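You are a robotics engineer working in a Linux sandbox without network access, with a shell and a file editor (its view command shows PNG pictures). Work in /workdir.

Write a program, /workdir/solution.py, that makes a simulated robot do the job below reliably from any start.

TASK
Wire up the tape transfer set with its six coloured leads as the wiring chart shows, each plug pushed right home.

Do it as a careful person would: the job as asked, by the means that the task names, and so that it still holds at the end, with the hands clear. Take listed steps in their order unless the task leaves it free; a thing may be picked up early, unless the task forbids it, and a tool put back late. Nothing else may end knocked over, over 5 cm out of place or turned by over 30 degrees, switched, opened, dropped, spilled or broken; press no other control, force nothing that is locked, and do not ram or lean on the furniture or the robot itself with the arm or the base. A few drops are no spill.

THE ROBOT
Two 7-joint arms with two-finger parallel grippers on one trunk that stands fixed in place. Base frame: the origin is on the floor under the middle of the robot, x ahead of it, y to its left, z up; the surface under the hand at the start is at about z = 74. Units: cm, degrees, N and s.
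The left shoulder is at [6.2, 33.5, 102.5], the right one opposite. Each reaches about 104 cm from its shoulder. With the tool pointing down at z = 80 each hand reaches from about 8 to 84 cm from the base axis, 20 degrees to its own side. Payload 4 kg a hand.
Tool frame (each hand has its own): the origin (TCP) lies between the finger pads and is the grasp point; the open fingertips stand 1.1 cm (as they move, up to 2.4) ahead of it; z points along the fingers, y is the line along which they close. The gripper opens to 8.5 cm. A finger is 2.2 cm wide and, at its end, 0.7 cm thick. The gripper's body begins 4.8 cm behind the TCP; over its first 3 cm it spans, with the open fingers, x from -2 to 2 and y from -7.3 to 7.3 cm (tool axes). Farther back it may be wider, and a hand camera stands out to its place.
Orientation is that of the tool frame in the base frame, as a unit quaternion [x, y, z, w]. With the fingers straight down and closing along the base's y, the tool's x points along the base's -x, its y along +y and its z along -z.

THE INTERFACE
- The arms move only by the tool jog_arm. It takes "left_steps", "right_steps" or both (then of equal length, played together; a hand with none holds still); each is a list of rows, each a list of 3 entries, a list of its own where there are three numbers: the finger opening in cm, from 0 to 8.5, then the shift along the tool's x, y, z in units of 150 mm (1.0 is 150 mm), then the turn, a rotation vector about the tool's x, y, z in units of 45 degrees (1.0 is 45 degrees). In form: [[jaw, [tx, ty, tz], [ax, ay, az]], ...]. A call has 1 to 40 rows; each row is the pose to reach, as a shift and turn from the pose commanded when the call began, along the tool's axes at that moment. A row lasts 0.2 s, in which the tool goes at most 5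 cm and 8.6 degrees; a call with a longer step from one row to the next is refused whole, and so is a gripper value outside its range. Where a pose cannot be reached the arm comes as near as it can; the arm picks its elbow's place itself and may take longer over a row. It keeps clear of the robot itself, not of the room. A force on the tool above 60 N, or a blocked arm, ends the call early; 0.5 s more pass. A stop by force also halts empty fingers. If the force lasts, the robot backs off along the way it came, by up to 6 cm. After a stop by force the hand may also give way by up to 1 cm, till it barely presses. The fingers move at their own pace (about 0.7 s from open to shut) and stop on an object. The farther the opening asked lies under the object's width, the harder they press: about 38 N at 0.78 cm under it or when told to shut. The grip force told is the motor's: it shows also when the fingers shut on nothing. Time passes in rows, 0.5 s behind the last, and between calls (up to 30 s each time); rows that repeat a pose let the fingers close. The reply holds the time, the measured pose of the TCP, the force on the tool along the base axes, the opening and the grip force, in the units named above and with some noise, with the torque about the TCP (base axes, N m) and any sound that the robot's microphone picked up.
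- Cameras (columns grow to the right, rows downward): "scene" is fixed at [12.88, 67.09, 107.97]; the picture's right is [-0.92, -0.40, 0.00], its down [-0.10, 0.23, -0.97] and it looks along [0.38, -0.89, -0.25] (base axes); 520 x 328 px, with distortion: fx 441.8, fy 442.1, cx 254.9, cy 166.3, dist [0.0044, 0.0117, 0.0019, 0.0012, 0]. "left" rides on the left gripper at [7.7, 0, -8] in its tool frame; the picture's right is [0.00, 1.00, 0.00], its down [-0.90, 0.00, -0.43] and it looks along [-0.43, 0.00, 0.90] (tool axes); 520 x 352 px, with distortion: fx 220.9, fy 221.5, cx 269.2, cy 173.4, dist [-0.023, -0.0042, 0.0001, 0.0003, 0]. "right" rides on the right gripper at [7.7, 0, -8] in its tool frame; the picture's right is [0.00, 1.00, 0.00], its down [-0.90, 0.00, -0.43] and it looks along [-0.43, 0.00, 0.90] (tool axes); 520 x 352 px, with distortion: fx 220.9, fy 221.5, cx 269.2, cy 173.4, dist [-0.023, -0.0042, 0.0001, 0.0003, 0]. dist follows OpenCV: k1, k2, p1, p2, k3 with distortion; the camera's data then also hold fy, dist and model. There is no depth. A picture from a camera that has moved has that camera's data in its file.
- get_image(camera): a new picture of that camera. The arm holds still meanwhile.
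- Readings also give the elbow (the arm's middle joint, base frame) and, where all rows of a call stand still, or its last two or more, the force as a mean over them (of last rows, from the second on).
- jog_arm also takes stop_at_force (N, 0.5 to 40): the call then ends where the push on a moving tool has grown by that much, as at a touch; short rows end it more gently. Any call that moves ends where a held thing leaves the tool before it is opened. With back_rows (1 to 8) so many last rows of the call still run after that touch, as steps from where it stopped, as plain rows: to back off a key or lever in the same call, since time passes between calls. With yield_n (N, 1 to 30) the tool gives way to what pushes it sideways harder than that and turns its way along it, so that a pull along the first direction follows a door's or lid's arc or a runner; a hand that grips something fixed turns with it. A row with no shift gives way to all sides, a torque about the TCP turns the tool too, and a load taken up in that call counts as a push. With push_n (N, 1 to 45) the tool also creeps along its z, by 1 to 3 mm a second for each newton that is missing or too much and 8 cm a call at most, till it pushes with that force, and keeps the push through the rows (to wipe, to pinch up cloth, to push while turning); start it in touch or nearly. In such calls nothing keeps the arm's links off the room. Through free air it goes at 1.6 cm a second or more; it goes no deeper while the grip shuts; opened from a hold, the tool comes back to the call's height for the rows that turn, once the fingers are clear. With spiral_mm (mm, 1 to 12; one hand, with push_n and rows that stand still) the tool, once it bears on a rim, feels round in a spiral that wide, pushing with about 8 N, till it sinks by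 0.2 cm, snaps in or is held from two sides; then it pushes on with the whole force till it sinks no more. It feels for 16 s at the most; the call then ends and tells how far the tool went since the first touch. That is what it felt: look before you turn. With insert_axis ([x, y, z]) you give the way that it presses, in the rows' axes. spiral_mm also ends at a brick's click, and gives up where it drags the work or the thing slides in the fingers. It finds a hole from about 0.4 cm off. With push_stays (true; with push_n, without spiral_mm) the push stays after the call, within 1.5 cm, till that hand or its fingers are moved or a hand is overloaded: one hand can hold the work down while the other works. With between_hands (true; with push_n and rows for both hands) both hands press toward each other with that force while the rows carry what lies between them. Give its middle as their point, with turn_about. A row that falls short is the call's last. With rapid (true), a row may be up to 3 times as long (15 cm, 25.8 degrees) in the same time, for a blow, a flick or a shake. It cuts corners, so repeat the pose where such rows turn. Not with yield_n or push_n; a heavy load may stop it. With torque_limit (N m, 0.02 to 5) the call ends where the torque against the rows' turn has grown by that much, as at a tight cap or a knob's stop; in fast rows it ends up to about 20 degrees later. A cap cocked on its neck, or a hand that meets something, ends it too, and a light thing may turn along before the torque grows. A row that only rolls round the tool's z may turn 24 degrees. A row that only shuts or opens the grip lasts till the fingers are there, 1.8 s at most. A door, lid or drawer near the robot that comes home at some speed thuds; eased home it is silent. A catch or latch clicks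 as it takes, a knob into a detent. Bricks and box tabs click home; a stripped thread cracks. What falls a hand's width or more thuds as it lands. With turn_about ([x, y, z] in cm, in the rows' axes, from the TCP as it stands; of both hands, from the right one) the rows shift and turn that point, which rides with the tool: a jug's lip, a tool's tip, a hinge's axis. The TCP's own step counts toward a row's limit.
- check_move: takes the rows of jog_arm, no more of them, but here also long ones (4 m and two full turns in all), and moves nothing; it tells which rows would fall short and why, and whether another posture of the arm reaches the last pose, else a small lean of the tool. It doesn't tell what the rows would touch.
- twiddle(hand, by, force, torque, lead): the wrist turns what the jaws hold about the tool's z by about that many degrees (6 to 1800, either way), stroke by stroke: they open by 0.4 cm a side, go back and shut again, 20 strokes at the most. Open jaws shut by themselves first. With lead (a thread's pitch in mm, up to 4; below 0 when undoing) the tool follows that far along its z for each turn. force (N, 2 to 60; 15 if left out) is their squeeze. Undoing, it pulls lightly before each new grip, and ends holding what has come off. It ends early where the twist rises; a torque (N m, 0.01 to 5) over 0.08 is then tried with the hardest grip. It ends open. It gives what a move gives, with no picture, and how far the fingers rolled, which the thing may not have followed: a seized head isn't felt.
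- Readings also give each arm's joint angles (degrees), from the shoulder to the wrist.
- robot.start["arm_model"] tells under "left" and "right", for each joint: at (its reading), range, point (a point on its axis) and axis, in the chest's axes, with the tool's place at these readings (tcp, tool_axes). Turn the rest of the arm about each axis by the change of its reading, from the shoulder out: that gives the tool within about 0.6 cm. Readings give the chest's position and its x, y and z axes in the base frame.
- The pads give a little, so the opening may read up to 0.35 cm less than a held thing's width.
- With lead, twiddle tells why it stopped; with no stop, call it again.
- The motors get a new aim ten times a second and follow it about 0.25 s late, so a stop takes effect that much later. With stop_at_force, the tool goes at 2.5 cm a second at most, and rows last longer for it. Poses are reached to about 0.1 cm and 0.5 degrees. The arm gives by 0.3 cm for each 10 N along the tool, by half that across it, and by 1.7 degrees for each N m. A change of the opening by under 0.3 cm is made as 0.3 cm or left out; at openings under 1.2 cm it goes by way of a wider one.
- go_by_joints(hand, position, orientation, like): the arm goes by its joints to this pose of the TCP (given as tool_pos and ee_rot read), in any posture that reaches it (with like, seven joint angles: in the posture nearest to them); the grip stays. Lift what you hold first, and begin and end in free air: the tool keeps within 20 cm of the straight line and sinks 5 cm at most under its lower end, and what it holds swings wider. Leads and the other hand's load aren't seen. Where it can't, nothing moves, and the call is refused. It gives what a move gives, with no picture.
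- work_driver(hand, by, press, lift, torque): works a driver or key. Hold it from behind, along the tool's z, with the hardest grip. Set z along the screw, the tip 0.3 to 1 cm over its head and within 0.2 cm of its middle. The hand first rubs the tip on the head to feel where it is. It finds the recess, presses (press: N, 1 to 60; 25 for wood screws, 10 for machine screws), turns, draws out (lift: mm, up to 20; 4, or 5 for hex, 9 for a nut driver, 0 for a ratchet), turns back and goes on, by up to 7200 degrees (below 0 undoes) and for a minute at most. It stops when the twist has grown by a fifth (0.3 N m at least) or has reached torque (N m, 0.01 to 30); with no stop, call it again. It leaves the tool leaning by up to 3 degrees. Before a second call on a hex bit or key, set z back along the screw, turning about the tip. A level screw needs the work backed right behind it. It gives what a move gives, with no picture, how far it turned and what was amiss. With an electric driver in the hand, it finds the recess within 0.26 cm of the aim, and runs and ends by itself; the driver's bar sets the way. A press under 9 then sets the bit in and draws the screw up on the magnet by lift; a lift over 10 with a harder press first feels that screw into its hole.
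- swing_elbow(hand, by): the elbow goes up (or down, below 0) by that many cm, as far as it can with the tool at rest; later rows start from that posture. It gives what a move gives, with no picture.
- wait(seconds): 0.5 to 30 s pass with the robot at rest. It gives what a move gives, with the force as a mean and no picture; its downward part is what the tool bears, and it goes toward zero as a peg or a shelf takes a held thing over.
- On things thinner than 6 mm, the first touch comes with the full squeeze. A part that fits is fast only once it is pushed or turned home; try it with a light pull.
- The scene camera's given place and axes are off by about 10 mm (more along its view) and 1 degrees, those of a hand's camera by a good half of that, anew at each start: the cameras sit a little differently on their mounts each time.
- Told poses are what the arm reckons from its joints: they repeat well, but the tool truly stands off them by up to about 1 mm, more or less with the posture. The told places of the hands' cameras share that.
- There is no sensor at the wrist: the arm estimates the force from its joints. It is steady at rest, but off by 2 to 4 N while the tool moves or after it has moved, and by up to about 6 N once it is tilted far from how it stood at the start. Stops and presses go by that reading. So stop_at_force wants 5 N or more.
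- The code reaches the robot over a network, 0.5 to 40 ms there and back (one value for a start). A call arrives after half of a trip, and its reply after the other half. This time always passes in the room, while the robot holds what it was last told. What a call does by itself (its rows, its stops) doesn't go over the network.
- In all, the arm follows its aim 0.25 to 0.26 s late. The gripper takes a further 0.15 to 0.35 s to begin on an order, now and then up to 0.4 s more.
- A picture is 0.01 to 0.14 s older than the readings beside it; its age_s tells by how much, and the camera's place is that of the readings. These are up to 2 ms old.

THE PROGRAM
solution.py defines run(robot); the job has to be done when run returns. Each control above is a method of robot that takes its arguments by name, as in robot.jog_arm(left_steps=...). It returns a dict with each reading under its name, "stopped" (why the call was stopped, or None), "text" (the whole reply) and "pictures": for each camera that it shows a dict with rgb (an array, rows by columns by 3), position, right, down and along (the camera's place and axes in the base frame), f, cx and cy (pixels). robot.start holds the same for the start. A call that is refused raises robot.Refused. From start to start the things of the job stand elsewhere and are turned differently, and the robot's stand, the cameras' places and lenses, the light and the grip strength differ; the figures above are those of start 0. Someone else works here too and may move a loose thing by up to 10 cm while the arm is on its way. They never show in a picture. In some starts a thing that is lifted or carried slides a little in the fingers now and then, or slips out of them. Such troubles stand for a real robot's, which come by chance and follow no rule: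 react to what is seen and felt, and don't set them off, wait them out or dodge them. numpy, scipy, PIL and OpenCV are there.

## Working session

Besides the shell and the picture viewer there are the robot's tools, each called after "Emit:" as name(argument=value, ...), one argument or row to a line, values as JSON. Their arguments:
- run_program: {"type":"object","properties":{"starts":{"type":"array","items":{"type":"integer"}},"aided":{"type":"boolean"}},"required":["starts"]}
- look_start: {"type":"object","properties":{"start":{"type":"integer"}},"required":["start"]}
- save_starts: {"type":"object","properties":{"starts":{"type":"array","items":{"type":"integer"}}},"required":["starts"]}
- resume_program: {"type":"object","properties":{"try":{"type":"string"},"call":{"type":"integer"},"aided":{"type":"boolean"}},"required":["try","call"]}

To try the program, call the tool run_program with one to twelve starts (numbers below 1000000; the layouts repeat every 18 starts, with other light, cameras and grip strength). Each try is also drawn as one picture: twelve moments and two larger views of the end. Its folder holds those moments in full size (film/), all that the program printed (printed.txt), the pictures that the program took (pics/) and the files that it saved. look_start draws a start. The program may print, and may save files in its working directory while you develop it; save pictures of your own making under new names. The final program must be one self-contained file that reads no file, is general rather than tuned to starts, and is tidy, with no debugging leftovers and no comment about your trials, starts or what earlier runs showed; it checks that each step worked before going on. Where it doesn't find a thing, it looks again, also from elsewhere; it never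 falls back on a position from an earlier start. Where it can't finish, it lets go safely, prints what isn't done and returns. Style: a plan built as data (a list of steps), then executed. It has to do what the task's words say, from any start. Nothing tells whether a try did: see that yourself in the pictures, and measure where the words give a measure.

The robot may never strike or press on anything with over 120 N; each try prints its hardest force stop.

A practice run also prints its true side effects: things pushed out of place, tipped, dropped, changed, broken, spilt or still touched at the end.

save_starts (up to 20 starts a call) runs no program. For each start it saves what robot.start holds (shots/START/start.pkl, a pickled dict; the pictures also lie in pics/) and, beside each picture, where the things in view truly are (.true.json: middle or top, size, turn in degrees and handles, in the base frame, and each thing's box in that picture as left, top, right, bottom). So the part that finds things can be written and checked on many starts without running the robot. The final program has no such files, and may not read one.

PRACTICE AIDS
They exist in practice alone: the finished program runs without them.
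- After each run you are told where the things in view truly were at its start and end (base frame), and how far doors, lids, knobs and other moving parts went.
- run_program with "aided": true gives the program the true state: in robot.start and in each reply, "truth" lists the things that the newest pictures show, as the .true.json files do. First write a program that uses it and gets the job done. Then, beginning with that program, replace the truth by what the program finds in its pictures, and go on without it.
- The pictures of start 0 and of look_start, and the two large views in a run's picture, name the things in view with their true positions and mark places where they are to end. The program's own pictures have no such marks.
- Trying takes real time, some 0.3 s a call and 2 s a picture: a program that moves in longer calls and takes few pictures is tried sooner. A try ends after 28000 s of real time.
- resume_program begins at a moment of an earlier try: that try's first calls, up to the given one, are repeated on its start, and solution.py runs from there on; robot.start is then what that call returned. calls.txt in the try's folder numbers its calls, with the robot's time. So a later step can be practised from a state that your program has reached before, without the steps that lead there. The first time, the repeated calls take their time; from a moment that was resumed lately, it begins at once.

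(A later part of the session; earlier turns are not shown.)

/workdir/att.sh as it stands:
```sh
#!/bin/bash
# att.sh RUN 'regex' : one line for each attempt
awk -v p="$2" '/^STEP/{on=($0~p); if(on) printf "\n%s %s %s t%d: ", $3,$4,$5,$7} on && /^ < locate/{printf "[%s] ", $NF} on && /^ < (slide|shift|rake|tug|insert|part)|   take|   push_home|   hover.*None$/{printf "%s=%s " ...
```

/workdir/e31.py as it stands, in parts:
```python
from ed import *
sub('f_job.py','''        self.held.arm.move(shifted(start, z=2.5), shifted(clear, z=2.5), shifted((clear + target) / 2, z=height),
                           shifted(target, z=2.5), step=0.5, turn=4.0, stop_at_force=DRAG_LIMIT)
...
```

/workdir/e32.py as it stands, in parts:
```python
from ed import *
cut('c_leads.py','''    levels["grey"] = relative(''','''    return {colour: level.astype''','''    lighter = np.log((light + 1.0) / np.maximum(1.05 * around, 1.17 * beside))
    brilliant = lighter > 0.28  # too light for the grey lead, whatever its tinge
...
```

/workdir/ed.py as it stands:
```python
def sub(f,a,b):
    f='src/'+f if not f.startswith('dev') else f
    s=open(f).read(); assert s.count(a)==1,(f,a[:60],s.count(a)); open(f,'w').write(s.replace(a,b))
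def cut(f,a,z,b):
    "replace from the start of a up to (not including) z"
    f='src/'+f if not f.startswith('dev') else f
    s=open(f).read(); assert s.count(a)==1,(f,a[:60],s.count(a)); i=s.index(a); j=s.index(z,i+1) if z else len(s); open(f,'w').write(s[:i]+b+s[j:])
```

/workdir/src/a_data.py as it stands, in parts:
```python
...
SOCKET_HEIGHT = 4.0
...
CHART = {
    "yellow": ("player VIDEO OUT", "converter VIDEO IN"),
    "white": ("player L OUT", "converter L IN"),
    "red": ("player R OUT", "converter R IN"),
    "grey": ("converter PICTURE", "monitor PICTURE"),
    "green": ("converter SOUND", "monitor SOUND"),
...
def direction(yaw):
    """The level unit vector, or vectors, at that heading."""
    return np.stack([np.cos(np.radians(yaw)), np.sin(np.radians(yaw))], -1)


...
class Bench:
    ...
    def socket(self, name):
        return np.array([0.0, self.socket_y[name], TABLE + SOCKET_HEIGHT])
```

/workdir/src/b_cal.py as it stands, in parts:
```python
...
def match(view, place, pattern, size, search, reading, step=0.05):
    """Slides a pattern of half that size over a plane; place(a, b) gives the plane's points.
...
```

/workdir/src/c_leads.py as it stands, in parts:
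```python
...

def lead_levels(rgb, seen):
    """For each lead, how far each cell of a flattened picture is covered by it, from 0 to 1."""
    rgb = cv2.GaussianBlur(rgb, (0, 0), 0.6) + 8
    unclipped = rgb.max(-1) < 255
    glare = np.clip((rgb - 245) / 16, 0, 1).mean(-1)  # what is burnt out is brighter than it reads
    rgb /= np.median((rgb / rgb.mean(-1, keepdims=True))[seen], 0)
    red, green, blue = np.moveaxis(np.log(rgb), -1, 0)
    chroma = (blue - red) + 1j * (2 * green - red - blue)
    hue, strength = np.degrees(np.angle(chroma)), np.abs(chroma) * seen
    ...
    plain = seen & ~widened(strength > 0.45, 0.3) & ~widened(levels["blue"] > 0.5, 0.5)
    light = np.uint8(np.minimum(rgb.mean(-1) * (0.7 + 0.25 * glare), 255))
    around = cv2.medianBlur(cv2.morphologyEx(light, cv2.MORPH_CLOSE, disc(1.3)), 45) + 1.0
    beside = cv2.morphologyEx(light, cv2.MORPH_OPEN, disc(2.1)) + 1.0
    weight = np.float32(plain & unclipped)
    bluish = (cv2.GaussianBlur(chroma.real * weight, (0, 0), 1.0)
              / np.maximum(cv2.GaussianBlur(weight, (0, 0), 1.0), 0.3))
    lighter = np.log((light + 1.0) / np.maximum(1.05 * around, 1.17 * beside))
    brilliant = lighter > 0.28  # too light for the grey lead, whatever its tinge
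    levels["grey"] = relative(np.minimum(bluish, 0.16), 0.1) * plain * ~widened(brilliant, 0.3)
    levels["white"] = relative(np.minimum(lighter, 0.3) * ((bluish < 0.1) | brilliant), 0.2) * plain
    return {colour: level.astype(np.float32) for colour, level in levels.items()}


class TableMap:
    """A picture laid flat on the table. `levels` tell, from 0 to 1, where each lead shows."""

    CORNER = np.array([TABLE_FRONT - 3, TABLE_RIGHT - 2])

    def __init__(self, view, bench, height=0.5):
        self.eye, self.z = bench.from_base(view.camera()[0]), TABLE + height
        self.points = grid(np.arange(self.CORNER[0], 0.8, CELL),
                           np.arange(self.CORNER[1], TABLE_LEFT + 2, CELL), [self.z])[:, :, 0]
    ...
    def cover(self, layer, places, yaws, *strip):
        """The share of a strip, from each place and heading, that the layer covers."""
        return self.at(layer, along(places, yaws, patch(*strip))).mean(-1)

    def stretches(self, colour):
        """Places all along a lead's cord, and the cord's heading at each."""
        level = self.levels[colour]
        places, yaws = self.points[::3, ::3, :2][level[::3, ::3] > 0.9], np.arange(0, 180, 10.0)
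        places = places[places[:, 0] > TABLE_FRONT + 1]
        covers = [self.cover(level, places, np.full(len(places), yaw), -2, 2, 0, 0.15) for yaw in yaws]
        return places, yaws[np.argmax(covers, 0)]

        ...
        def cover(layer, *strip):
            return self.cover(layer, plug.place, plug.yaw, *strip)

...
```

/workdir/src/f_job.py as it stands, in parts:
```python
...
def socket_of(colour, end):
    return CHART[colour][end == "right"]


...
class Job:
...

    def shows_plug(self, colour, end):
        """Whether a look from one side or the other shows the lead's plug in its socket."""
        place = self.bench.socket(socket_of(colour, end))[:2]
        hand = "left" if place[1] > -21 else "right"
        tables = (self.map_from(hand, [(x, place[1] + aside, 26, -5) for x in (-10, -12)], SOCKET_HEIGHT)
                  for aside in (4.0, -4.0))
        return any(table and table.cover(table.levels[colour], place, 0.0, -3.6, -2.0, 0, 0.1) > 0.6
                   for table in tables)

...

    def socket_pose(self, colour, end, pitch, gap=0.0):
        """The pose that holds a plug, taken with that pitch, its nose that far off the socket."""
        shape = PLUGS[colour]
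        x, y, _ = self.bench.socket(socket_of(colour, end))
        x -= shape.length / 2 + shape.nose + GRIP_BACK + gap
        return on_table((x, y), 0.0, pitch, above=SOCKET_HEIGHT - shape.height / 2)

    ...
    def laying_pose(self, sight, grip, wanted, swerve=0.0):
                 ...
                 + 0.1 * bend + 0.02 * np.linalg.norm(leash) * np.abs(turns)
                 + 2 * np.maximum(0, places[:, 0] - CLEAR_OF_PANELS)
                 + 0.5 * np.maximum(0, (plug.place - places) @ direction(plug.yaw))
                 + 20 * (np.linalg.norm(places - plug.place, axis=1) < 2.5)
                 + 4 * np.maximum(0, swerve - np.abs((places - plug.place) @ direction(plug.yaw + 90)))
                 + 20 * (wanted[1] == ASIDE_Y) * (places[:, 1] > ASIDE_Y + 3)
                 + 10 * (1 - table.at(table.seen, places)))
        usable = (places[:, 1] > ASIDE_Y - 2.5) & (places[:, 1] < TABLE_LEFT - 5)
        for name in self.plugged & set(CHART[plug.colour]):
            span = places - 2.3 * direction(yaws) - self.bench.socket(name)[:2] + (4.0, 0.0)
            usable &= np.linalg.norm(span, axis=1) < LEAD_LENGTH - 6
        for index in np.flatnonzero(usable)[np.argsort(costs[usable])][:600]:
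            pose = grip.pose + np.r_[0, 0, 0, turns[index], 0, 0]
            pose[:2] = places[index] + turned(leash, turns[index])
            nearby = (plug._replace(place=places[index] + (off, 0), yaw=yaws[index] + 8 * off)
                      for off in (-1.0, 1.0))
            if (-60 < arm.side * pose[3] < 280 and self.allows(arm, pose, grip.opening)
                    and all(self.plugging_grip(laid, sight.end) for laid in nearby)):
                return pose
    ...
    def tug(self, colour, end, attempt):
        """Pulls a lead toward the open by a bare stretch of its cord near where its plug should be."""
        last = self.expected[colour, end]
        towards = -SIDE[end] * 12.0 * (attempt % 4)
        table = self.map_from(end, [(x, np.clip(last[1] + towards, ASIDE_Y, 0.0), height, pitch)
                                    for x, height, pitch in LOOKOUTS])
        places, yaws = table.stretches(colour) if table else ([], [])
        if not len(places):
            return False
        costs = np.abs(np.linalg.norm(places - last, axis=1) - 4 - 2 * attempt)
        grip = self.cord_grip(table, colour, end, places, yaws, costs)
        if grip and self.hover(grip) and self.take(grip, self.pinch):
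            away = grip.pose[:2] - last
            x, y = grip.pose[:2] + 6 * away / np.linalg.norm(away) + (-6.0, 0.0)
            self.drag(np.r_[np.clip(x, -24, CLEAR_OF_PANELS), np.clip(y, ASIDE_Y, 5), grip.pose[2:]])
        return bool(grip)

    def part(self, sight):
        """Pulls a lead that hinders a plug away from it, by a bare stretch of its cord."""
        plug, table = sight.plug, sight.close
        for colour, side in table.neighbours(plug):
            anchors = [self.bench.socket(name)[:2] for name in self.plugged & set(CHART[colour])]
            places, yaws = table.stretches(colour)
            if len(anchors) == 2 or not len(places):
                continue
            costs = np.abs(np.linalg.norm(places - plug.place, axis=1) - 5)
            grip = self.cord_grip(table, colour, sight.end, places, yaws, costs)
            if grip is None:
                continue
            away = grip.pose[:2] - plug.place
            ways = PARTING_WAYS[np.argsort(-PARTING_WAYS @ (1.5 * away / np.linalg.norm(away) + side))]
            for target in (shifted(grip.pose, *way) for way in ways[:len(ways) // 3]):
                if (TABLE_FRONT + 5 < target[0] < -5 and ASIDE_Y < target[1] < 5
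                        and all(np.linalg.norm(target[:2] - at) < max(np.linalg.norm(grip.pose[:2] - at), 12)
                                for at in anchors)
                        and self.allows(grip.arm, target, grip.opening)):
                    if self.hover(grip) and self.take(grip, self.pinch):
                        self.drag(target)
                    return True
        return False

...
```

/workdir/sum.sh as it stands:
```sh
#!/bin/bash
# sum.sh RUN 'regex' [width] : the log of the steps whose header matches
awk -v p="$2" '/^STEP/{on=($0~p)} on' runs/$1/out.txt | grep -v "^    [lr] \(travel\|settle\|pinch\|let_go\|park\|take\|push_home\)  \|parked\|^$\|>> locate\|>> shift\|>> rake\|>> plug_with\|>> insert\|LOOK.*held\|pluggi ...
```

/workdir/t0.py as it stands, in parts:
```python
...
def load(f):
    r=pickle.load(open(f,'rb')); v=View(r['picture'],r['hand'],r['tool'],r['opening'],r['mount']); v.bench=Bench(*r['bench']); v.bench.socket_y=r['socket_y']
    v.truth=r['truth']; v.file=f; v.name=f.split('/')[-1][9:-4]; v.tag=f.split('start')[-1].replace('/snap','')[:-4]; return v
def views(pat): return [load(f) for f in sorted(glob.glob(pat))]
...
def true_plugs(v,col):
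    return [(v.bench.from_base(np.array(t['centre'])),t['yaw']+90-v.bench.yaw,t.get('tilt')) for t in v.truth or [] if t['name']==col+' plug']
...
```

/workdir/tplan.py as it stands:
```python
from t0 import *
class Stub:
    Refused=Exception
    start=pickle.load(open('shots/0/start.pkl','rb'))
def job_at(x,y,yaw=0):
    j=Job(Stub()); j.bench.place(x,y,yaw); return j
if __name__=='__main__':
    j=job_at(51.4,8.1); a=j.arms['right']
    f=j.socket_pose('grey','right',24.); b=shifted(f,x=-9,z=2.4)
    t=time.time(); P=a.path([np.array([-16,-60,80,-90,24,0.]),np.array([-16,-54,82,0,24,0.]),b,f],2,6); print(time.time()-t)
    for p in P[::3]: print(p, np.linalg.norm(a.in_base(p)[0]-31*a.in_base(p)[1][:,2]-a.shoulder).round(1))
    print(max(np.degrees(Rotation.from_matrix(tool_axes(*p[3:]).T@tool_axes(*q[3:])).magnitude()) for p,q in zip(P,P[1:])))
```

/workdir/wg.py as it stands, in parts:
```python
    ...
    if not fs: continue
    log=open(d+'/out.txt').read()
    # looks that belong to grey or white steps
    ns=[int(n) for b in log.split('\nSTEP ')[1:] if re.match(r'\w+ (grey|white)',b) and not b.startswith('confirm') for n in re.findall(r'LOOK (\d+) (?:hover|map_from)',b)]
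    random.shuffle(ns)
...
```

```bash
cd /workdir && cat > e33.py <<'EOF'
from ed import *
sub('f_job.py','''            places, yaws = table.stretches(colour)
            if len(anchors) == 2 or not len(places):
                continue
            costs = np.abs(np.linalg.norm(places - plug.place, axis=1) - 5)
''','''            places, yaws = self.slack_stretches(table, colour)
            if len(anchors) == 2 or not len(places):
                continue
            costs = np.abs(np.linalg.norm(places - plug.place, axis=1) - 5)
''')
sub('f_job.py','''        places, yaws = table.stretches(colour) if table else ([], [])
''','''        places, yaws = self.slack_stretches(table, colour) if table else ([], [])
''')
sub('f_job.py','''            anchors = [self.bench.socket(name)[:2] for name in self.plugged & set(CHART[colour])]
''','''            anchors = self.anchors(colour)
''')
sub('f_job.py','''        for name in self.plugged & set(CHART[plug.colour]):
            span = places - 2.3 * direction(yaws) - self.bench.socket(name)[:2] + (4.0, 0.0)
''','''        for anchor in self.anchors(plug.colour):
            span = places - 2.3 * direction(yaws) - anchor + (4.0, 0.0)
''')
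sub('f_job.py','''    def socket_pose(self, colour, end, pitch, gap=0.0):''','''    def anchors(self, colour):
        """The places of the sockets that a lead is plugged into."""
        return [self.bench.socket(name)[:2] for name in CHART[colour] if name in self.plugged]

    def slack_stretches(self, table, colour):
        """Places and headings along a lead's cord, without those where it rises to a socket."""
        places, yaws = table.stretches(colour)
        slack = np.ones(len(places), bool)
        for anchor in self.anchors(colour):
            slack &= np.linalg.norm(places - anchor, axis=1) > 10.5
        return places[slack], yaws[slack]

    def socket_pose(self, colour, end, pitch, gap=0.0):''')
EOF
python e33.py && ./build.sh && python smoke.py 2>&1 | tail -9 && cat > t5.py <<'EOF'
from tplan import *
v=views('runs/029_start643/snap_%03d*'%int(sys.argv[1]))[0]
j=job_at(*v.bench.origin[:2],v.bench.yaw); j.bench.socket_y=v.bench.socket_y; j.plugged={'converter DATA'}
m=TableMap(v,j.bench)
for c in CHART: print(c,len(m.stretches(c)[0]),len(j.slack_stretches(m,c)[0]))
EOF
python t5.py $(./sum.sh 029_start643 'grey left n=3' | grep -o 'L[0-9]*' | sed -n 2p | tr -d L) && ./build.sh dev.py
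```

```text
1473 solution.py
flatten and insert ['insert', 'flatten and insert'] {'converter PICTURE'} 0.4
carry ['insert', 'flatten and insert', 'carry'] set() 0.5
draw ['insert', 'flatten and insert', 'carry'] set() 0.1
rake ['insert', 'flatten and insert', 'carry', 'rake'] set() 0.1
tug ['insert', 'flatten and insert', 'carry', 'rake'] set() 0.3
slide ['insert', 'flatten and insert', 'carry', 'rake', 'slide'] set() 0.5
False (array([-11.7 , -28.19]), []) True
False (array([-11.7 , -28.19]), ['slide']) True
False (array([-11.7 , -28.19]), ['slide', 'carry wide']) True
yellow 151 151
white 113 113
red 74 74
grey 125 125
green 65 65
blue 126 77
1553 solution.py
```

Emit:
run_program(
  starts=[661,628,413,320,307,684,686,687,688,689,693,699],
  aided=true,
)

```text
start 661: the program ran to its end; ended at 1064 s after 712 calls; force stops 0; side effects: none; picture: runs/030_start661/film.png
truly, at the start (base frame, cm): yellow lead middle [47.4, -0.7, 74.3]; yellow plug middle [47.2, 23.4, 74.6], turned 1.0 degrees; yellow plug middle [50.8, -24.3, 74.6], turned -158.0 degrees; white lead middle [33.1, -3.7, 74.3]; white plug middle [30.8, 20.3, 74.6], turned 5.0 degrees; white plug middle [35.2, -27.8, 74.6], turned -175.0 degrees; red lead middle [38.4, -3.1, 74.3]; red plug middle [38.3, 21.0, 74.6], turned 0.0 degrees; red plug middle [38.4, -27.3, 74.6], turned -180.0 degrees; grey lead middle [48.6, -9.2, 74.3]; grey plug middle [49.8, 14.5, 74.5], turned -7.0 degrees; grey plug middle [46.7, -32.9, 74.5], turned 170.0 degrees; green lead middle [32.9, -18.0, 74.2]; green plug middle [31.5, 6.3, 74.5], turned 3.0 degrees; green plug middle [34.3, -42.3, 74.5], turned -177.0 degrees; blue lead middle [50.7, -19.0, 74.4]
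truly, at the end (base frame, cm): yellow lead middle [43.2, 8.8, 76.0]; yellow plug middle [55.0, 18.1, 78.0], turned -90.0 degrees; yellow plug middle [55.1, 5.5, 78.0], turned -90.0 degrees; white lead middle [42.6, 8.5, 75.9]; white plug middle [55.0, 14.7, 78.0], turned -91.0 degrees; white plug middle [55.1, 2.1, 78.0], turned -90.0 degrees; red lead middle [42.8, 5.8, 76.0]; red plug middle [55.1, 11.3, 78.0], turned -90.0 degrees; red plug middle [55.1, -1.3, 78.0], turned -90.0 degrees; grey lead middle [44.1, -16.8, 76.1]; grey plug middle [55.1, -5.5, 78.0], turned -90.0 degrees; grey plug middle [55.1, -22.5, 78.0], turned -90.0 degrees; green lead middle [43.4, -18.7, 75.6]; green plug middle [55.3, -9.5, 78.0], turned -90.0 degrees; green plug middle [55.3, -27.5, 78.0], turned -89.0 degrees; blue lead middle [44.3, -24.3, 75.8]

start 628: the program ran to its end; ended at 2463 s after 1605 calls; force stops 0; side effects: none; picture: runs/030_start628/film.png
truly, at the start (base frame, cm): yellow lead middle [43.8, 11.9, 74.3]; yellow plug middle [41.4, 35.9, 74.6], turned 2.0 degrees; yellow plug middle [44.9, -12.1, 74.6], turned 180.0 degrees; white lead middle [40.7, 3.0, 74.3]; white plug middle [43.1, 27.0, 74.7], turned -3.0 degrees; white plug middle [37.0, -20.8, 74.6], turned 173.0 degrees; red lead middle [41.4, 14.3, 74.3]; red plug middle [46.2, 37.8, 74.6], turned -5.0 degrees; red plug middle [36.4, -9.2, 74.6], turned 168.0 degrees; grey lead middle [49.0, 5.0, 74.3]; grey plug middle [46.9, 29.0, 74.6], turned 11.0 degrees; grey plug middle [49.0, -19.0, 74.5], turned 179.0 degrees; green lead middle [32.6, -10.0, 74.2]; green plug middle [31.6, 14.3, 74.5], turned 2.0 degrees; green plug middle [33.6, -34.3, 74.5], turned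 -178.0 degrees; blue lead middle [47.1, 12.9, 74.3]
truly, at the end (base frame, cm): yellow lead middle [43.4, 18.3, 76.3]; yellow plug middle [55.1, 28.1, 78.0], turned -91.0 degrees; yellow plug middle [55.1, 15.5, 78.0], turned -91.0 degrees; white lead middle [43.5, 15.7, 75.9]; white plug middle [55.1, 24.7, 78.0], turned -90.0 degrees; white plug middle [55.1, 12.1, 78.0], turned -90.0 degrees; red lead middle [43.1, 15.9, 75.9]; red plug middle [55.1, 21.3, 78.0], turned -91.0 degrees; red plug middle [55.1, 8.7, 78.0], turned -89.0 degrees; grey lead middle [43.0, -3.6, 76.0]; grey plug middle [55.1, 4.5, 78.1], turned -90.0 degrees; grey plug middle [54.9, -12.5, 77.9], turned -91.0 degrees; green lead middle [43.1, -8.0, 75.8]; green plug middle [55.3, 0.5, 78.0], turned -90.0 degrees; green plug middle [55.2, -17.5, 78.0], turned -90.0 degrees; blue lead middle [43.9, -14.9, 75.8]

start 413: the program ran to its end; ended at 2859 s after 1760 calls; force stops 1, the hardest at 60 N; side effects: none; picture: runs/030_start413/film.png
truly, at the start (base frame, cm): yellow lead middle [45.1, -10.6, 74.3]; yellow plug middle [42.7, 13.4, 74.6], turned 5.0 degrees; yellow plug middle [48.7, -34.5, 74.6], turned -167.0 degrees; white lead middle [27.8, -19.8, 74.3]; white plug middle [29.1, 4.3, 74.6], turned -3.0 degrees; white plug middle [26.4, -43.9, 74.6], turned 177.0 degrees; red lead middle [35.7, -3.9, 74.3]; red plug middle [32.9, 20.0, 74.6], turned 2.0 degrees; red plug middle [38.4, -27.9, 74.6], turned -173.0 degrees; grey lead middle [51.6, -18.8, 74.3]; grey plug middle [49.8, 5.3, 74.5], turned 4.0 degrees; grey plug middle [53.3, -42.8, 74.5], turned -176.0 degrees; green lead middle [34.5, -13.2, 74.3]; green plug middle [37.8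, 10.7, 74.5], turned -18.0 degrees; green plug middle [34.1, -37.5, 74.5], turned 180.0 degrees; blue lead middle [44.8, -30.1, 74.2]
truly, at the end (base frame, cm): yellow lead middle [42.9, -0.1, 75.9]; yellow plug middle [55.1, 8.1, 78.0], turned -90.0 degrees; yellow plug middle [55.1, -4.5, 78.0], turned -89.0 degrees; white lead middle [42.6, -0.7, 76.1]; white plug middle [55.1, 4.7, 78.0], turned -90.0 degrees; white plug middle [55.0, -7.9, 78.0], turned -89.0 degrees; red lead middle [42.8, -5.9, 75.6]; red plug middle [55.1, 1.3, 78.0], turned -90.0 degrees; red plug middle [55.1, -11.3, 77.9], turned -91.0 degrees; grey lead middle [43.7, -25.7, 74.5]; grey plug middle [54.4, -15.1, 77.3], turned -101.0 degrees; grey plug middle [54.1, -35.7, 74.5], turned -104.0 degrees; green lead middle [43.5, -29.6, 75.8]; green plug middle [55.3, -19.5, 78.0], turned 90.0 degrees; green plug middle [55.3, -37.5, 78.0], turned 90.0 degrees; blue lead middle [43.9, -35.6, 75.8]
CRASH ^^^^^^^^^^^^^^^^^^^^^^^^^^^^
  File "solution.py", line 1542, in g
    t = max(x.reply['time_s'] for x in job.arms.values()); assert t < CAP, 'cap'; log('\nSTEP', s.action.__name__, *a, 'n=%d' % n, 't', t)
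                                                                  ^^^^^^^
AssertionError: cap

start 320: the program ran to its end; ended at 2026 s after 1312 calls; force stops 0; side effects: none; picture: runs/030_start320/film.png
truly, at the start (base frame, cm): yellow lead middle [57.1, 10.4, 74.3]; yellow plug middle [58.1, 34.5, 74.6], turned -3.0 degrees; yellow plug middle [55.9, -13.7, 74.6], turned 177.0 degrees; white lead middle [41.9, 10.5, 74.3]; white plug middle [43.5, 34.6, 74.6], turned -4.0 degrees; white plug middle [40.0, -13.6, 74.6], turned 176.0 degrees; red lead middle [49.0, 13.2, 74.3]; red plug middle [50.4, 37.2, 74.6], turned 1.0 degrees; red plug middle [47.7, -10.9, 74.6], turned 177.0 degrees; grey lead middle [61.7, 2.0, 74.3]; grey plug middle [60.1, 26.1, 74.5], turned 4.0 degrees; grey plug middle [63.3, -22.0, 74.5], turned -176.0 degrees; green lead middle [53.0, 2.9, 74.3]; green plug middle [48.9, 26.6, 74.5], turned 4.0 degrees; green plug middle [53.9, -21.0, 74.5], turned 172.0 degrees; blue lead middle [52.9, -3.9, 74.3]
truly, at the end (base frame, cm): yellow lead middle [53.1, 19.7, 75.8]; yellow plug middle [65.1, 28.1, 78.0], turned -90.0 degrees; yellow plug middle [65.0, 15.5, 78.0], turned -89.0 degrees; white lead middle [52.6, 19.1, 76.1]; white plug middle [65.1, 24.7, 78.0], turned -91.0 degrees; white plug middle [65.1, 12.1, 78.0], turned -90.0 degrees; red lead middle [52.8, 14.6, 75.6]; red plug middle [65.1, 21.3, 78.0], turned -90.0 degrees; red plug middle [65.0, 8.7, 77.9], turned -90.0 degrees; grey lead middle [53.4, -3.2, 75.7]; grey plug middle [65.0, 4.5, 77.9], turned -90.0 degrees; grey plug middle [65.1, -12.5, 78.0], turned -90.0 degrees; green lead middle [53.2, -9.7, 75.8]; green plug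 middle [65.3, 0.5, 78.0], turned -90.0 degrees; green plug middle [65.3, -17.5, 78.0], turned -90.0 degrees; blue lead middle [53.8, -15.2, 75.8]

start 307: the program ran to its end; ended at 1036 s after 692 calls; force stops 0; side effects: none; picture: runs/030_start307/film.png
truly, at the start (base frame, cm): yellow lead middle [38.2, 6.3, 74.3]; yellow plug middle [36.1, 30.3, 74.6], turned 5.0 degrees; yellow plug middle [40.2, -17.8, 74.6], turned -175.0 degrees; white lead middle [26.6, -3.8, 74.4]; white plug middle [24.5, 20.0, 74.6], turned 2.0 degrees; white plug middle [35.5, -25.3, 74.6], turned -139.0 degrees; red lead middle [36.5, -4.6, 74.3]; red plug middle [34.4, 19.5, 74.6], turned 4.0 degrees; red plug middle [38.1, -28.6, 74.6], turned -176.0 degrees; grey lead middle [46.2, -17.4, 74.3]; grey plug middle [46.6, 6.7, 74.5], turned -1.0 degrees; grey plug middle [45.8, -41.5, 74.5], turned 179.0 degrees; green lead middle [26.4, -18.3, 74.2]; green plug middle [27.0, 6.1, 74.5], turned -1.0 degrees; green plug middle [25.8, -42.6, 74.5], turned 179.0 degrees; blue lead middle [34.8, -13.6, 74.3]
truly, at the end (base frame, cm): yellow lead middle [38.1, 10.3, 75.7]; yellow plug middle [50.0, 18.1, 78.0], turned -90.0 degrees; yellow plug middle [50.1, 5.5, 78.0], turned -90.0 degrees; white lead middle [37.6, 8.7, 76.0]; white plug middle [50.1, 14.7, 78.0], turned -90.0 degrees; white plug middle [50.0, 2.1, 78.1], turned -90.0 degrees; red lead middle [38.7, 2.1, 75.7]; red plug middle [50.1, 11.3, 78.0], turned -90.0 degrees; red plug middle [50.1, -1.3, 78.0], turned -90.0 degrees; grey lead middle [38.6, -15.7, 75.7]; grey plug middle [50.1, -5.5, 78.0], turned -90.0 degrees; grey plug middle [50.1, -22.5, 78.0], turned -90.0 degrees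; green lead middle [38.1, -17.8, 75.9]; green plug middle [50.3, -9.5, 78.0], turned -90.0 degrees; green plug middle [50.2, -27.5, 78.0], turned -90.0 degrees; blue lead middle [38.8, -25.2, 75.8]

start 684: the program ran to its end; ended at 1836 s after 1217 calls; force stops 0; side effects: none; picture: runs/030_start684/film.png
truly, at the start (base frame, cm): yellow lead middle [42.8, -9.7, 74.4]; yellow plug middle [39.1, 14.1, 74.6], turned 8.0 degrees; yellow plug middle [46.4, -33.6, 74.6], turned -171.0 degrees; white lead middle [21.2, -18.5, 74.3]; white plug middle [20.3, 5.7, 74.6], turned 2.0 degrees; white plug middle [21.9, -42.6, 74.6], turned -178.0 degrees; red lead middle [30.6, -13.1, 74.3]; red plug middle [26.9, 10.8, 74.6], turned 9.0 degrees; red plug middle [34.0, -37.0, 74.6], turned -171.0 degrees; grey lead middle [42.6, -19.6, 74.3]; grey plug middle [44.4, 4.5, 74.5], turned -4.0 degrees; grey plug middle [40.9, -43.6, 74.5], turned 176.0 degrees; green lead middle [31.0, -32.4, 74.2]; green plug middle [27.2, -8.4, 74.5], turned 15.0 degrees; green plug middle [33.4, -56.7, 74.5], turned -175.0 degrees; blue lead middle [36.8, -20.3, 74.2]
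truly, at the end (base frame, cm): yellow lead middle [38.3, -0.8, 76.0]; yellow plug middle [50.1, 8.1, 78.0], turned -90.0 degrees; yellow plug middle [50.1, -4.5, 78.0], turned -88.0 degrees; white lead middle [37.7, -0.9, 76.2]; white plug middle [50.1, 4.7, 78.0], turned -90.0 degrees; white plug middle [50.1, -7.9, 78.0], turned -90.0 degrees; red lead middle [37.9, -6.9, 75.9]; red plug middle [50.1, 1.3, 78.0], turned -90.0 degrees; red plug middle [50.1, -11.3, 78.0], turned -89.0 degrees; grey lead middle [38.2, -25.7, 75.8]; grey plug middle [50.1, -15.5, 78.0], turned -90.0 degrees; grey plug middle [50.0, -32.6, 77.9], turned -86.0 degrees; green lead middle [38.2, -27.6, 75.9]; green plug middle [50.4, -19.5, 78.0], turned -90.0 degrees; green plug middle [50.4, -37.5, 78.0], turned -90.0 degrees; blue lead middle [39.2, -35.7, 75.5]

start 686: the program ran to its end; ended at 1158 s after 786 calls; force stops 0; side effects: none; picture: runs/030_start686/film.png
truly, at the start (base frame, cm): yellow lead middle [52.7, -2.6, 74.3]; yellow plug middle [54.6, 21.5, 74.6], turned -3.0 degrees; yellow plug middle [48.9, -26.4, 74.6], turned 166.0 degrees; white lead middle [32.5, -4.8, 74.3]; white plug middle [34.2, 19.3, 74.6], turned -4.0 degrees; white plug middle [30.5, -28.9, 74.6], turned 176.0 degrees; red lead middle [47.9, 0.1, 74.3]; red plug middle [48.6, 24.2, 74.6], turned -2.0 degrees; red plug middle [47.0, -24.0, 74.6], turned 178.0 degrees; grey lead middle [54.0, -13.8, 74.3]; grey plug middle [55.4, 10.3, 74.7], turned -1.0 degrees; grey plug middle [52.4, -37.9, 74.5], turned 177.0 degrees; green lead middle [39.9, -0.1, 74.2]; green plug middle [40.4, 24.2, 74.5], turned -1.0 degrees; green plug middle [39.4, -24.4, 74.5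], turned 179.0 degrees; blue lead middle [43.3, -10.6, 74.2]
truly, at the end (base frame, cm): yellow lead middle [43.0, 9.5, 76.0]; yellow plug middle [55.1, 18.1, 78.0], turned -90.0 degrees; yellow plug middle [55.1, 5.5, 78.0], turned -90.0 degrees; white lead middle [42.7, 8.2, 75.8]; white plug middle [55.1, 14.7, 78.0], turned -91.0 degrees; white plug middle [55.0, 2.1, 78.0], turned -89.0 degrees; red lead middle [42.5, 5.3, 76.4]; red plug middle [55.1, 11.3, 78.0], turned -90.0 degrees; red plug middle [55.1, -1.3, 78.1], turned -90.0 degrees; grey lead middle [43.7, -15.7, 75.7]; grey plug middle [55.1, -5.5, 78.0], turned -90.0 degrees; grey plug middle [55.1, -22.5, 78.0], turned -90.0 degrees; green lead middle [43.2, -17.9, 75.9]; green plug middle [55.3, -9.5, 78.0], turned -90.0 degrees; green plug middle [55.3, -27.5, 78.0], turned -90.0 degrees; blue lead middle [43.9, -25.6, 75.9]

start 687: the program ran to its end; ended at 1169 s after 763 calls; force stops 0; side effects: none; picture: runs/030_start687/film.png
truly, at the start (base frame, cm): yellow lead middle [58.8, 4.1, 74.3]; yellow plug middle [62.8, 27.9, 74.6], turned -13.0 degrees; yellow plug middle [57.5, -19.9, 74.6], turned -177.0 degrees; white lead middle [38.6, 3.6, 74.3]; white plug middle [40.8, 27.7, 74.6], turned -5.0 degrees; white plug middle [36.2, -20.4, 74.6], turned 175.0 degrees; red lead middle [48.3, 3.1, 74.4]; red plug middle [48.5, 27.1, 74.6], turned -2.0 degrees; red plug middle [45.7, -20.9, 74.6], turned 175.0 degrees; grey lead middle [62.3, -3.2, 74.3]; grey plug middle [64.8, 20.8, 74.5], turned -9.0 degrees; grey plug middle [61.3, -27.2, 74.5], turned 179.0 degrees; green lead middle [48.8, -15.0, 74.2]; green plug middle [42.9, 8.4, 74.5],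 turned 5.0 degrees; green plug middle [56.0, -38.1, 74.5], turned -165.0 degrees; blue lead middle [52.0, -3.3, 74.2]
truly, at the end (base frame, cm): yellow lead middle [53.3, 14.3, 76.1]; yellow plug middle [65.0, 23.1, 78.0], turned -90.0 degrees; yellow plug middle [65.1, 10.5, 78.0], turned -90.0 degrees; white lead middle [52.7, 14.5, 76.1]; white plug middle [65.1, 19.7, 78.0], turned -90.0 degrees; white plug middle [65.1, 7.1, 78.0], turned -90.0 degrees; red lead middle [52.7, 9.5, 75.9]; red plug middle [65.1, 16.3, 78.0], turned -90.0 degrees; red plug middle [65.1, 3.7, 78.0], turned -90.0 degrees; grey lead middle [53.6, -10.4, 75.8]; grey plug middle [65.1, -0.5, 78.0], turned -90.0 degrees; grey plug middle [65.1, -17.5, 78.0], turned -90.0 degrees; green lead middle [53.2, -13.4, 75.8]; green plug middle [65.3, -4.5, 78.0], turned -90.0 degrees; green plug middle [65.3, -22.5, 78.0], turned -90.0 degrees; blue lead middle [53.8, -20.3, 76.0]

start 688: the program ran to its end; ended at 1749 s after 1172 calls; force stops 0; side effects: none; picture: runs/030_start688/film.png
truly, at the start (base frame, cm): yellow lead middle [44.0, -11.8, 74.3]; yellow plug middle [43.0, 12.3, 74.6], turned 2.0 degrees; yellow plug middle [44.9, -36.0, 74.6], turned -178.0 degrees; white lead middle [33.4, -9.9, 74.3]; white plug middle [30.0, 14.0, 74.6], turned 8.0 degrees; white plug middle [36.6, -33.9, 74.6], turned -172.0 degrees; red lead middle [35.5, -2.6, 74.3]; red plug middle [31.9, 21.3, 74.6], turned 8.0 degrees; red plug middle [39.0, -26.4, 74.6], turned -172.0 degrees; grey lead middle [50.1, -21.3, 74.3]; grey plug middle [51.0, 2.8, 74.5], turned -2.0 degrees; grey plug middle [49.3, -45.3, 74.5], turned 178.0 degrees; green lead middle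 [30.7, -25.2, 74.2]; green plug middle [26.4, -1.2, 74.5], turned 10.0 degrees; green plug middle [35.0, -49.2, 74.5], turned -170.0 degrees; blue lead middle [41.9, -19.9, 74.2]
truly, at the end (base frame, cm): yellow lead middle [43.3, 4.2, 75.9]; yellow plug middle [55.0, 13.1, 78.0], turned -90.0 degrees; yellow plug middle [55.1, 0.5, 78.0], turned -90.0 degrees; white lead middle [42.6, 4.0, 76.1]; white plug middle [55.1, 9.7, 78.0], turned -90.0 degrees; white plug middle [55.1, -2.9, 78.0], turned -90.0 degrees; red lead middle [42.7, -0.9, 75.8]; red plug middle [55.1, 6.3, 78.0], turned -91.0 degrees; red plug middle [55.1, -6.3, 78.0], turned -90.0 degrees; grey lead middle [43.6, -19.8, 75.6]; grey plug middle [55.1, -10.5, 78.0], turned -90.0 degrees; grey plug middle [55.0, -27.6, 77.9], turned -85.0 degrees; green lead middle [43.1, -23.1, 75.9]; green plug middle [55.3, -14.5, 78.0], turned -90.0 degrees; green plug middle [55.2, -32.5, 78.0], turned -90.0 degrees; blue lead middle [43.9, -30.2, 75.8]

start 689: the program ran to its end; ended at 1428 s after 890 calls; force stops 0; side effects: none; picture: runs/030_start689/film.png
truly, at the start (base frame, cm): yellow lead middle [43.2, -14.3, 74.6]; yellow plug middle [45.5, 9.6, 74.6], turned -2.0 degrees; yellow plug middle [41.1, -38.3, 74.6], turned -175.0 degrees; white lead middle [26.3, -14.5, 74.3]; white plug middle [21.1, 9.1, 74.6], turned 12.0 degrees; white plug middle [31.4, -38.1, 74.6], turned -168.0 degrees; red lead middle [33.7, -7.5, 74.3]; red plug middle [35.6, 16.5, 74.6], turned -5.0 degrees; red plug middle [31.7, -31.6, 74.6], turned 175.0 degrees; grey lead middle [43.5, -21.5, 74.3]; grey plug middle [43.1, 2.6, 74.5], turned 0.0 degrees; grey plug middle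 [45.9, -45.1, 74.6], turned -163.0 degrees; green lead middle [32.1, -28.1, 74.2]; green plug middle [25.6, -4.6, 74.5], turned 16.0 degrees; green plug middle [38.7, -51.5, 74.5], turned -164.0 degrees; blue lead middle [41.1, -28.6, 74.3]
truly, at the end (base frame, cm): yellow lead middle [38.3, -0.8, 76.0]; yellow plug middle [50.1, 8.1, 78.0], turned -91.0 degrees; yellow plug middle [50.1, -4.5, 78.0], turned -89.0 degrees; white lead middle [37.6, -1.1, 76.1]; white plug middle [50.1, 4.7, 78.0], turned -90.0 degrees; white plug middle [50.0, -7.9, 78.0], turned -89.0 degrees; red lead middle [37.6, -5.5, 76.0]; red plug middle [50.1, 1.3, 78.0], turned -90.0 degrees; red plug middle [50.1, -11.3, 78.0], turned -90.0 degrees; grey lead middle [38.7, -25.9, 75.8]; grey plug middle [50.1, -15.5, 78.0], turned -90.0 degrees; grey plug middle [50.1, -32.5, 78.0], turned -90.0 degrees; green lead middle [39.8, -26.2, 75.9]; green plug middle [50.4, -19.5, 78.0], turned -90.0 degrees; green plug middle [50.4, -37.5, 78.0], turned -90.0 degrees; blue lead middle [39.6, -33.9, 75.8]

start 693: the program ran to its end; ended at 2277 s after 1434 calls; force stops 0; side effects: none; picture: runs/030_start693/film.png
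truly, at the start (base frame, cm): yellow lead middle [52.2, -8.4, 74.3]; yellow plug middle [50.7, 15.7, 74.6], turned 4.0 degrees; yellow plug middle [53.8, -32.5, 74.6], turned -175.0 degrees; white lead middle [41.1, -13.7, 74.3]; white plug middle [38.3, 10.3, 74.6], turned 8.0 degrees; white plug middle [44.7, -37.6, 74.6], turned -165.0 degrees; red lead middle [44.7, -7.0, 74.3]; red plug middle [41.1, 16.9, 74.6], turned 9.0 degrees; red plug middle [48.2, -30.9, 74.6], turned -171.0 degrees; grey lead middle [61.3, -16.8, 74.3]; grey plug middle [60.6, 7.3, 74.5], turned 2.0 degrees; grey plug middle [62.0, -40.9, 74.5], turned -178.0 degrees; green lead middle [43.9, -21.5, 74.2]; green plug middle [40.5, 2.7, 74.5], turned 9.0 degrees; green plug middle [46.6, -45.7, 74.5], turned -175.0 degrees; blue lead middle [53.5, -21.2, 74.2]
truly, at the end (base frame, cm): yellow lead middle [52.7, 1.3, 75.9]; yellow plug middle [65.1, 8.1, 78.0], turned -90.0 degrees; yellow plug middle [65.1, -4.5, 78.0], turned -90.0 degrees; white lead middle [52.6, -1.1, 76.1]; white plug middle [65.0, 4.7, 78.0], turned -90.0 degrees; white plug middle [65.1, -7.9, 78.0], turned -90.0 degrees; red lead middle [52.6, -4.8, 75.8]; red plug middle [65.1, 1.3, 78.0], turned -90.0 degrees; red plug middle [65.0, -11.3, 78.0], turned -90.0 degrees; grey lead middle [53.4, -26.3, 75.6]; grey plug middle [64.9, -15.6, 77.9], turned -87.0 degrees; grey plug middle [64.9, -32.6, 77.9], turned -85.0 degrees; green lead middle [53.0, -28.3, 75.9]; green plug middle [65.2, -19.5, 78.0], turned -90.0 degrees; green plug middle [65.4, -37.5, 78.0], turned -90.0 degrees; blue lead middle [53.9, -35.7, 75.9]
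not done: the grey lead is not plugged into converter PICTURE

start 699: the program ran to its end; ended at 1016 s after 691 calls; force stops 0; side effects: none; picture: runs/030_start699/film.png
truly, at the start (base frame, cm): yellow lead middle [43.1, 11.0, 74.3]; yellow plug middle [42.3, 34.8, 74.6], turned -11.0 degrees; yellow plug middle [45.3, -12.6, 74.6], turned 173.0 degrees; white lead middle [34.2, -6.9, 74.3]; white plug middle [28.1, 16.5, 74.6], turned 14.0 degrees; white plug middle [40.1, -30.3, 74.6], turned -166.0 degrees; red lead middle [43.9, 11.2, 74.4]; red plug middle [49.6, 34.6, 74.6], turned -13.0 degrees; red plug middle [38.6, -12.3, 74.6], turned 169.0 degrees; grey lead middle [52.0, -12.1, 74.3]; grey plug middle [52.9, 11.9, 74.8], turned -6.0 degrees; grey plug middle [52.7, -36.2, 74.5], turned -180.0 degrees; green lead middle [28.8, 3.7, 74.2]; green plug middle [25.7, 27.8, 74.5], turned 7.0 degrees; green plug middle [32.0, -20.4, 74.5], turned -173.0 degrees; blue lead middle [53.2, 2.9, 74.2]
truly, at the end (base frame, cm): yellow lead middle [42.8, 16.2, 76.1]; yellow plug middle [55.1, 23.1, 78.0], turned -90.0 degrees; yellow plug middle [55.1, 10.5, 78.0], turned -90.0 degrees; white lead middle [42.7, 13.7, 75.9]; white plug middle [55.1, 19.7, 78.0], turned -90.0 degrees; white plug middle [55.1, 7.1, 78.0], turned -89.0 degrees; red lead middle [42.7, 10.0, 75.8]; red plug middle [55.1, 16.3, 78.0], turned -90.0 degrees; red plug middle [55.1, 3.7, 78.0], turned -90.0 degrees; grey lead middle [43.0, -8.8, 75.9]; grey plug middle [55.1, -0.5, 78.0], turned -90.0 degrees; grey plug middle [55.1, -17.5, 78.0], turned -90.0 degrees; green lead middle [43.2, -12.6, 75.8]; green plug middle [55.3, -4.5, 78.0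], turned -90.0 degrees; green plug middle [55.3, -22.5, 78.0], turned -90.0 degrees; blue lead middle [44.0, -21.0, 75.8]
```

```bash
cd /workdir && python stats4.py 030 2>&1 | tail -32 | cut -c1-600; ./att.sh 030_start693 'grey' | cut -c1-200; ./att.sh 030_start688 'grey' | cut -c1-200
```

```text
030_start320 14 [(('blue', 'left'), 8), (('grey', 'left'), 10)]
030_start413 17 [(('grey', 'left'), 13)]
030_start628 16 [(('yellow', 'right'), 8), (('grey', 'left'), 13)]
030_start661 13 [(('yellow', 'right'), 4)]
030_start684 0 [(('grey', 'left'), 10)]
030_start688 4 [(('grey', 'left'), 15)]
030_start689 5 [(('blue', 'left'), 5)]
030_start693 9 [(('grey', 'left'), 13)]
('flat', 'first', 'nothing') {'home1': 1}
('flat', 'later', 'nothing') {'home1': 4, 'rim': 1}
('plain', 'first', 'nothing') {'home1': 98, 'home2': 1}
('plain', 'later', 'cord') {'home2': 1}
('plain', 'later', 'more') {'nohover': 3}
('plain', 'later', 'nothing') {'home1': 45, 'nopush': 1, 'amiss': 1}
('cord', 'carry', '') freed 0 not 3
('cord', 'carry', 'False') freed 1 not 5
('cord', 'carry', 'True') freed 15 not 3
('cord', 'draw', 'True') freed 0 not 1
('cord', 'part', 'False') freed 0 not 1
('cord', 'part', 'True') freed 4 not 2
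('cord', 'rake', '') freed 1 not 1
('cord', 'slide', '') freed 3 not 1
('cord', 'wide', '') freed 0 not 2
('cord', 'wide', 'False') freed 0 not 1
('cord', 'wide', 'True') freed 0 not 1
('more', 'draw', 'True') freed 3 not 6
('more', 'part', 'True') freed 1 not 1
('more', 'rake', '') freed 0 not 2
('more', 'slide', '') freed 4 not 0
('more', 'tug', 'True') freed 1 not 6
('more', 'wide', '') freed 0 not 4
030_start320 blue left 7 nothing  nopush; 030_start320 grey left 8 nothing  amiss; 030_start413 grey left 12 nothing flat rim; 030_start628 yellow right 8 cord  home2; 030_start699 grey left 0 nothing  home2; 

grey n=0 t t0: [0.80)] nothing shift=False 
grey n=1 t t0: [0.84)] nothing shift=False shift=False rake=True 
grey n=2 t t0: [0.94)] cord take=True shift=True 
grey n=3 t t0: [0.97)] 
grey n=0 t t0: [0.98)] 
grey n=0 t t0: [0.97)] 
grey n=0 t t0: [0.97)] 
grey n=0 t t0: [0.76)] 
grey left n=0 t682: [0.67)] nothing insert=False insert=False 
grey left n=1 t897: [0.71)] nothing insert=False insert=False take=True shift=True 
grey left n=2 t939: [0.66)] nothing insert=False insert=False take=True shift=True 
grey left n=3 t980: [0.64)] nothing take=True push_home=home insert=True 
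grey right n=0 t1042: [0.97)] nothing take=True push_home=home insert=True 
grey left n=0 t1214: 
grey right n=0 t1274: 
grey left n=1 t1287: take=False tug=True 
grey left n=4 t1369: take=True FAIL(drag) tug=True 
grey left n=7 t1460: take=True FAIL(drag) tug=True 
grey left n=10 t1545: take=True FAIL(drag) tug=True 
grey left n=13 t1626: take=True FAIL(drag) tug=True 
grey left n=0 t1748: 
grey right n=0 t1806: 
grey left n=1 t1818: take=True FAIL(drag) tug=True 
grey left n=4 t1907: take=True FAIL(drag) tug=True 
grey left n=7 t2009: take=False tug=True 
grey left n=10 t2107: take=True FAIL(drag) tug=True 
grey left n=13 t2190: take=True FAIL(drag) tug=True 

grey n=0 t t0: [0.96)] nothing take=True shift=True 
grey n=1 t t0: [0.97)] 
grey n=0 t t0: [0.98)] 
grey n=0 t t0: [0.98)] 
grey n=0 t t0: [0.97)] 
grey n=0 t t0: [0.96)] nothing take=True shift=True 
grey n=1 t t0: [0.96)] 
grey left n=0 t761: [0.81)] nothing take=True push_home=home insert=True 
grey right n=0 t808: [0.94)] nothing take=True push_home=home insert=True 
grey left n=0 t981: 
grey right n=0 t1082: 
grey left n=1 t1098: take=False tug=True 
grey left n=4 t1217: [0.23)] more slide=False take=True FAIL(drag) shift=True 
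grey left n=5 t1328: [0.43)] more slide=False part=False shift=False take=True FAIL(drag) tug=True 
grey left n=6 t1394: take=True FAIL(drag) tug=True 
grey left n=7 t1480: [0.77)] nothing insert=False shift=False take=True shift=True 
grey left n=8 t1509: [0.72)] more hover=None insert=True 
grey left n=9 t1524: [0.76)] more slide=False part=False hover=None shift=True 
grey left n=10 t1531: [0.75)] more slide=False part=False take=True FAIL(drag) tug=True 
grey left n=11 t1574: [0.67)] more slide=False part=False rake=True 
grey left n=12 t1593: [0.79)] more slide=False part=False hover=None insert=True 
grey left n=13 t1602: [0.71)] more slide=False part=False take=True shift=True 
grey left n=14 t1633: [0.97)] cord take=False shift=True 
grey left n=15 t1652: [0.97)] cord part=False FAIL(slide) slide=True 
grey left n=0 t1680: [0.95)] nothing take=True push_home=home insert=True 
grey right n=0 t1726: 
```

```bash
cd /workdir && mkdir -p old/src030 && cp src/*.py old/src030/ && cat > e34.py <<'EOF'
from ed import *
sub('c_leads.py','''    brilliant = lighter > 0.28  # too light for the grey lead, whatever its tinge
''','''    brilliant = (lighter > 0.28) & (light > 1.35 * np.percentile(light[seen], 75))  # never the grey lead
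''')
EOF
python e34.py && cat > wg4.py <<'EOF'
from t0 import *
import random,re,t0
F={'new':t0.lead_levels}
for name in ('029','030'):
    src=open('old/src%s/c_leads.py'%name).read(); exec(src[src.index('def lead_levels'):src.index('class TableMap')],t0.__dict__); F[name]=t0.lead_levels
k=int(sys.argv[1]); out=[]
for d in sorted(d for d in glob.glob('runs/0[23]*_start*') if int(d[5:8])>=24)[k::2]:
    seen=set()
    for b in open(d+'/out.txt').read().split('\nSTEP ')[1:]:
        m=re.match(r'confirm (grey|white) (\w+) n=0',b)
        if not m or m.groups() in seen or 'shows_plug' not in b: continue
        seen.add(m.groups()); c,e=m.groups()
        n=int(re.findall(r'LOOK (\d+)',b)[0]); v=views(d+'/snap_%03d*'%n)[0]
        place=v.bench.socket(socket_of(c,e))[:2]; r=[]
        isin=any(np.linalg.norm(p-v.bench.socket(socket_of(c,e))+(1.4,0,0))<0.6 for p,_,_ in true_plugs(v,c))
        for f in ('029','030','new'):
            t0.lead_levels=F[f]; t=TableMap(v,v.bench,SOCKET_HEIGHT); r.append(float(t.cover(t.levels[c],place,0.0,-3.6,-2.0,0,0.1)))
        out.append((d[5:],n,c,e,isin,*r))
pickle.dump(out,open('wg4_%d.pkl'%k,'wb'))
EOF
time (OMP_NUM_THREADS=1 python wg4.py 0 & OMP_NUM_THREADS=1 python wg4.py 1; wait); python - <<'EOF'
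import pickle,numpy as np
R=pickle.load(open('wg4_0.pkl','rb'))+pickle.load(open('wg4_1.pkl','rb'))
for c in ('grey','white'):
  for e in ('left','right'):
    A=np.array([r[5:] for r in R if r[2:5]==(c,e,True)]); print(c,e,len(A)); print(np.percentile(A,[0,5,20,50],axis=0).round(2).T)
for r in R:
    if r[7]<0.75 or not r[4]: print(r[:5],np.round(r[5:],2))
EOF
```

```text
grey left 69
[[0.83 0.96 0.98 1.  ]
 [0.   0.02 0.14 0.35]
 [0.83 0.96 0.98 1.  ]]
grey right 70
[[0.93 0.95 1.   1.  ]
 [0.61 0.69 0.79 1.  ]
 [0.93 0.95 1.   1.  ]]
white left 70
[[0.83 0.88 1.   1.  ]
 [1.   1.   1.   1.  ]
 [1.   1.   1.   1.  ]]
white right 70
[[0.66 0.86 1.   1.  ]
 [1.   1.   1.   1.  ]
 [1.   1.   1.   1.  ]]
real	1m56.647s
user	3m47.258s
sys	0m1.300s
```

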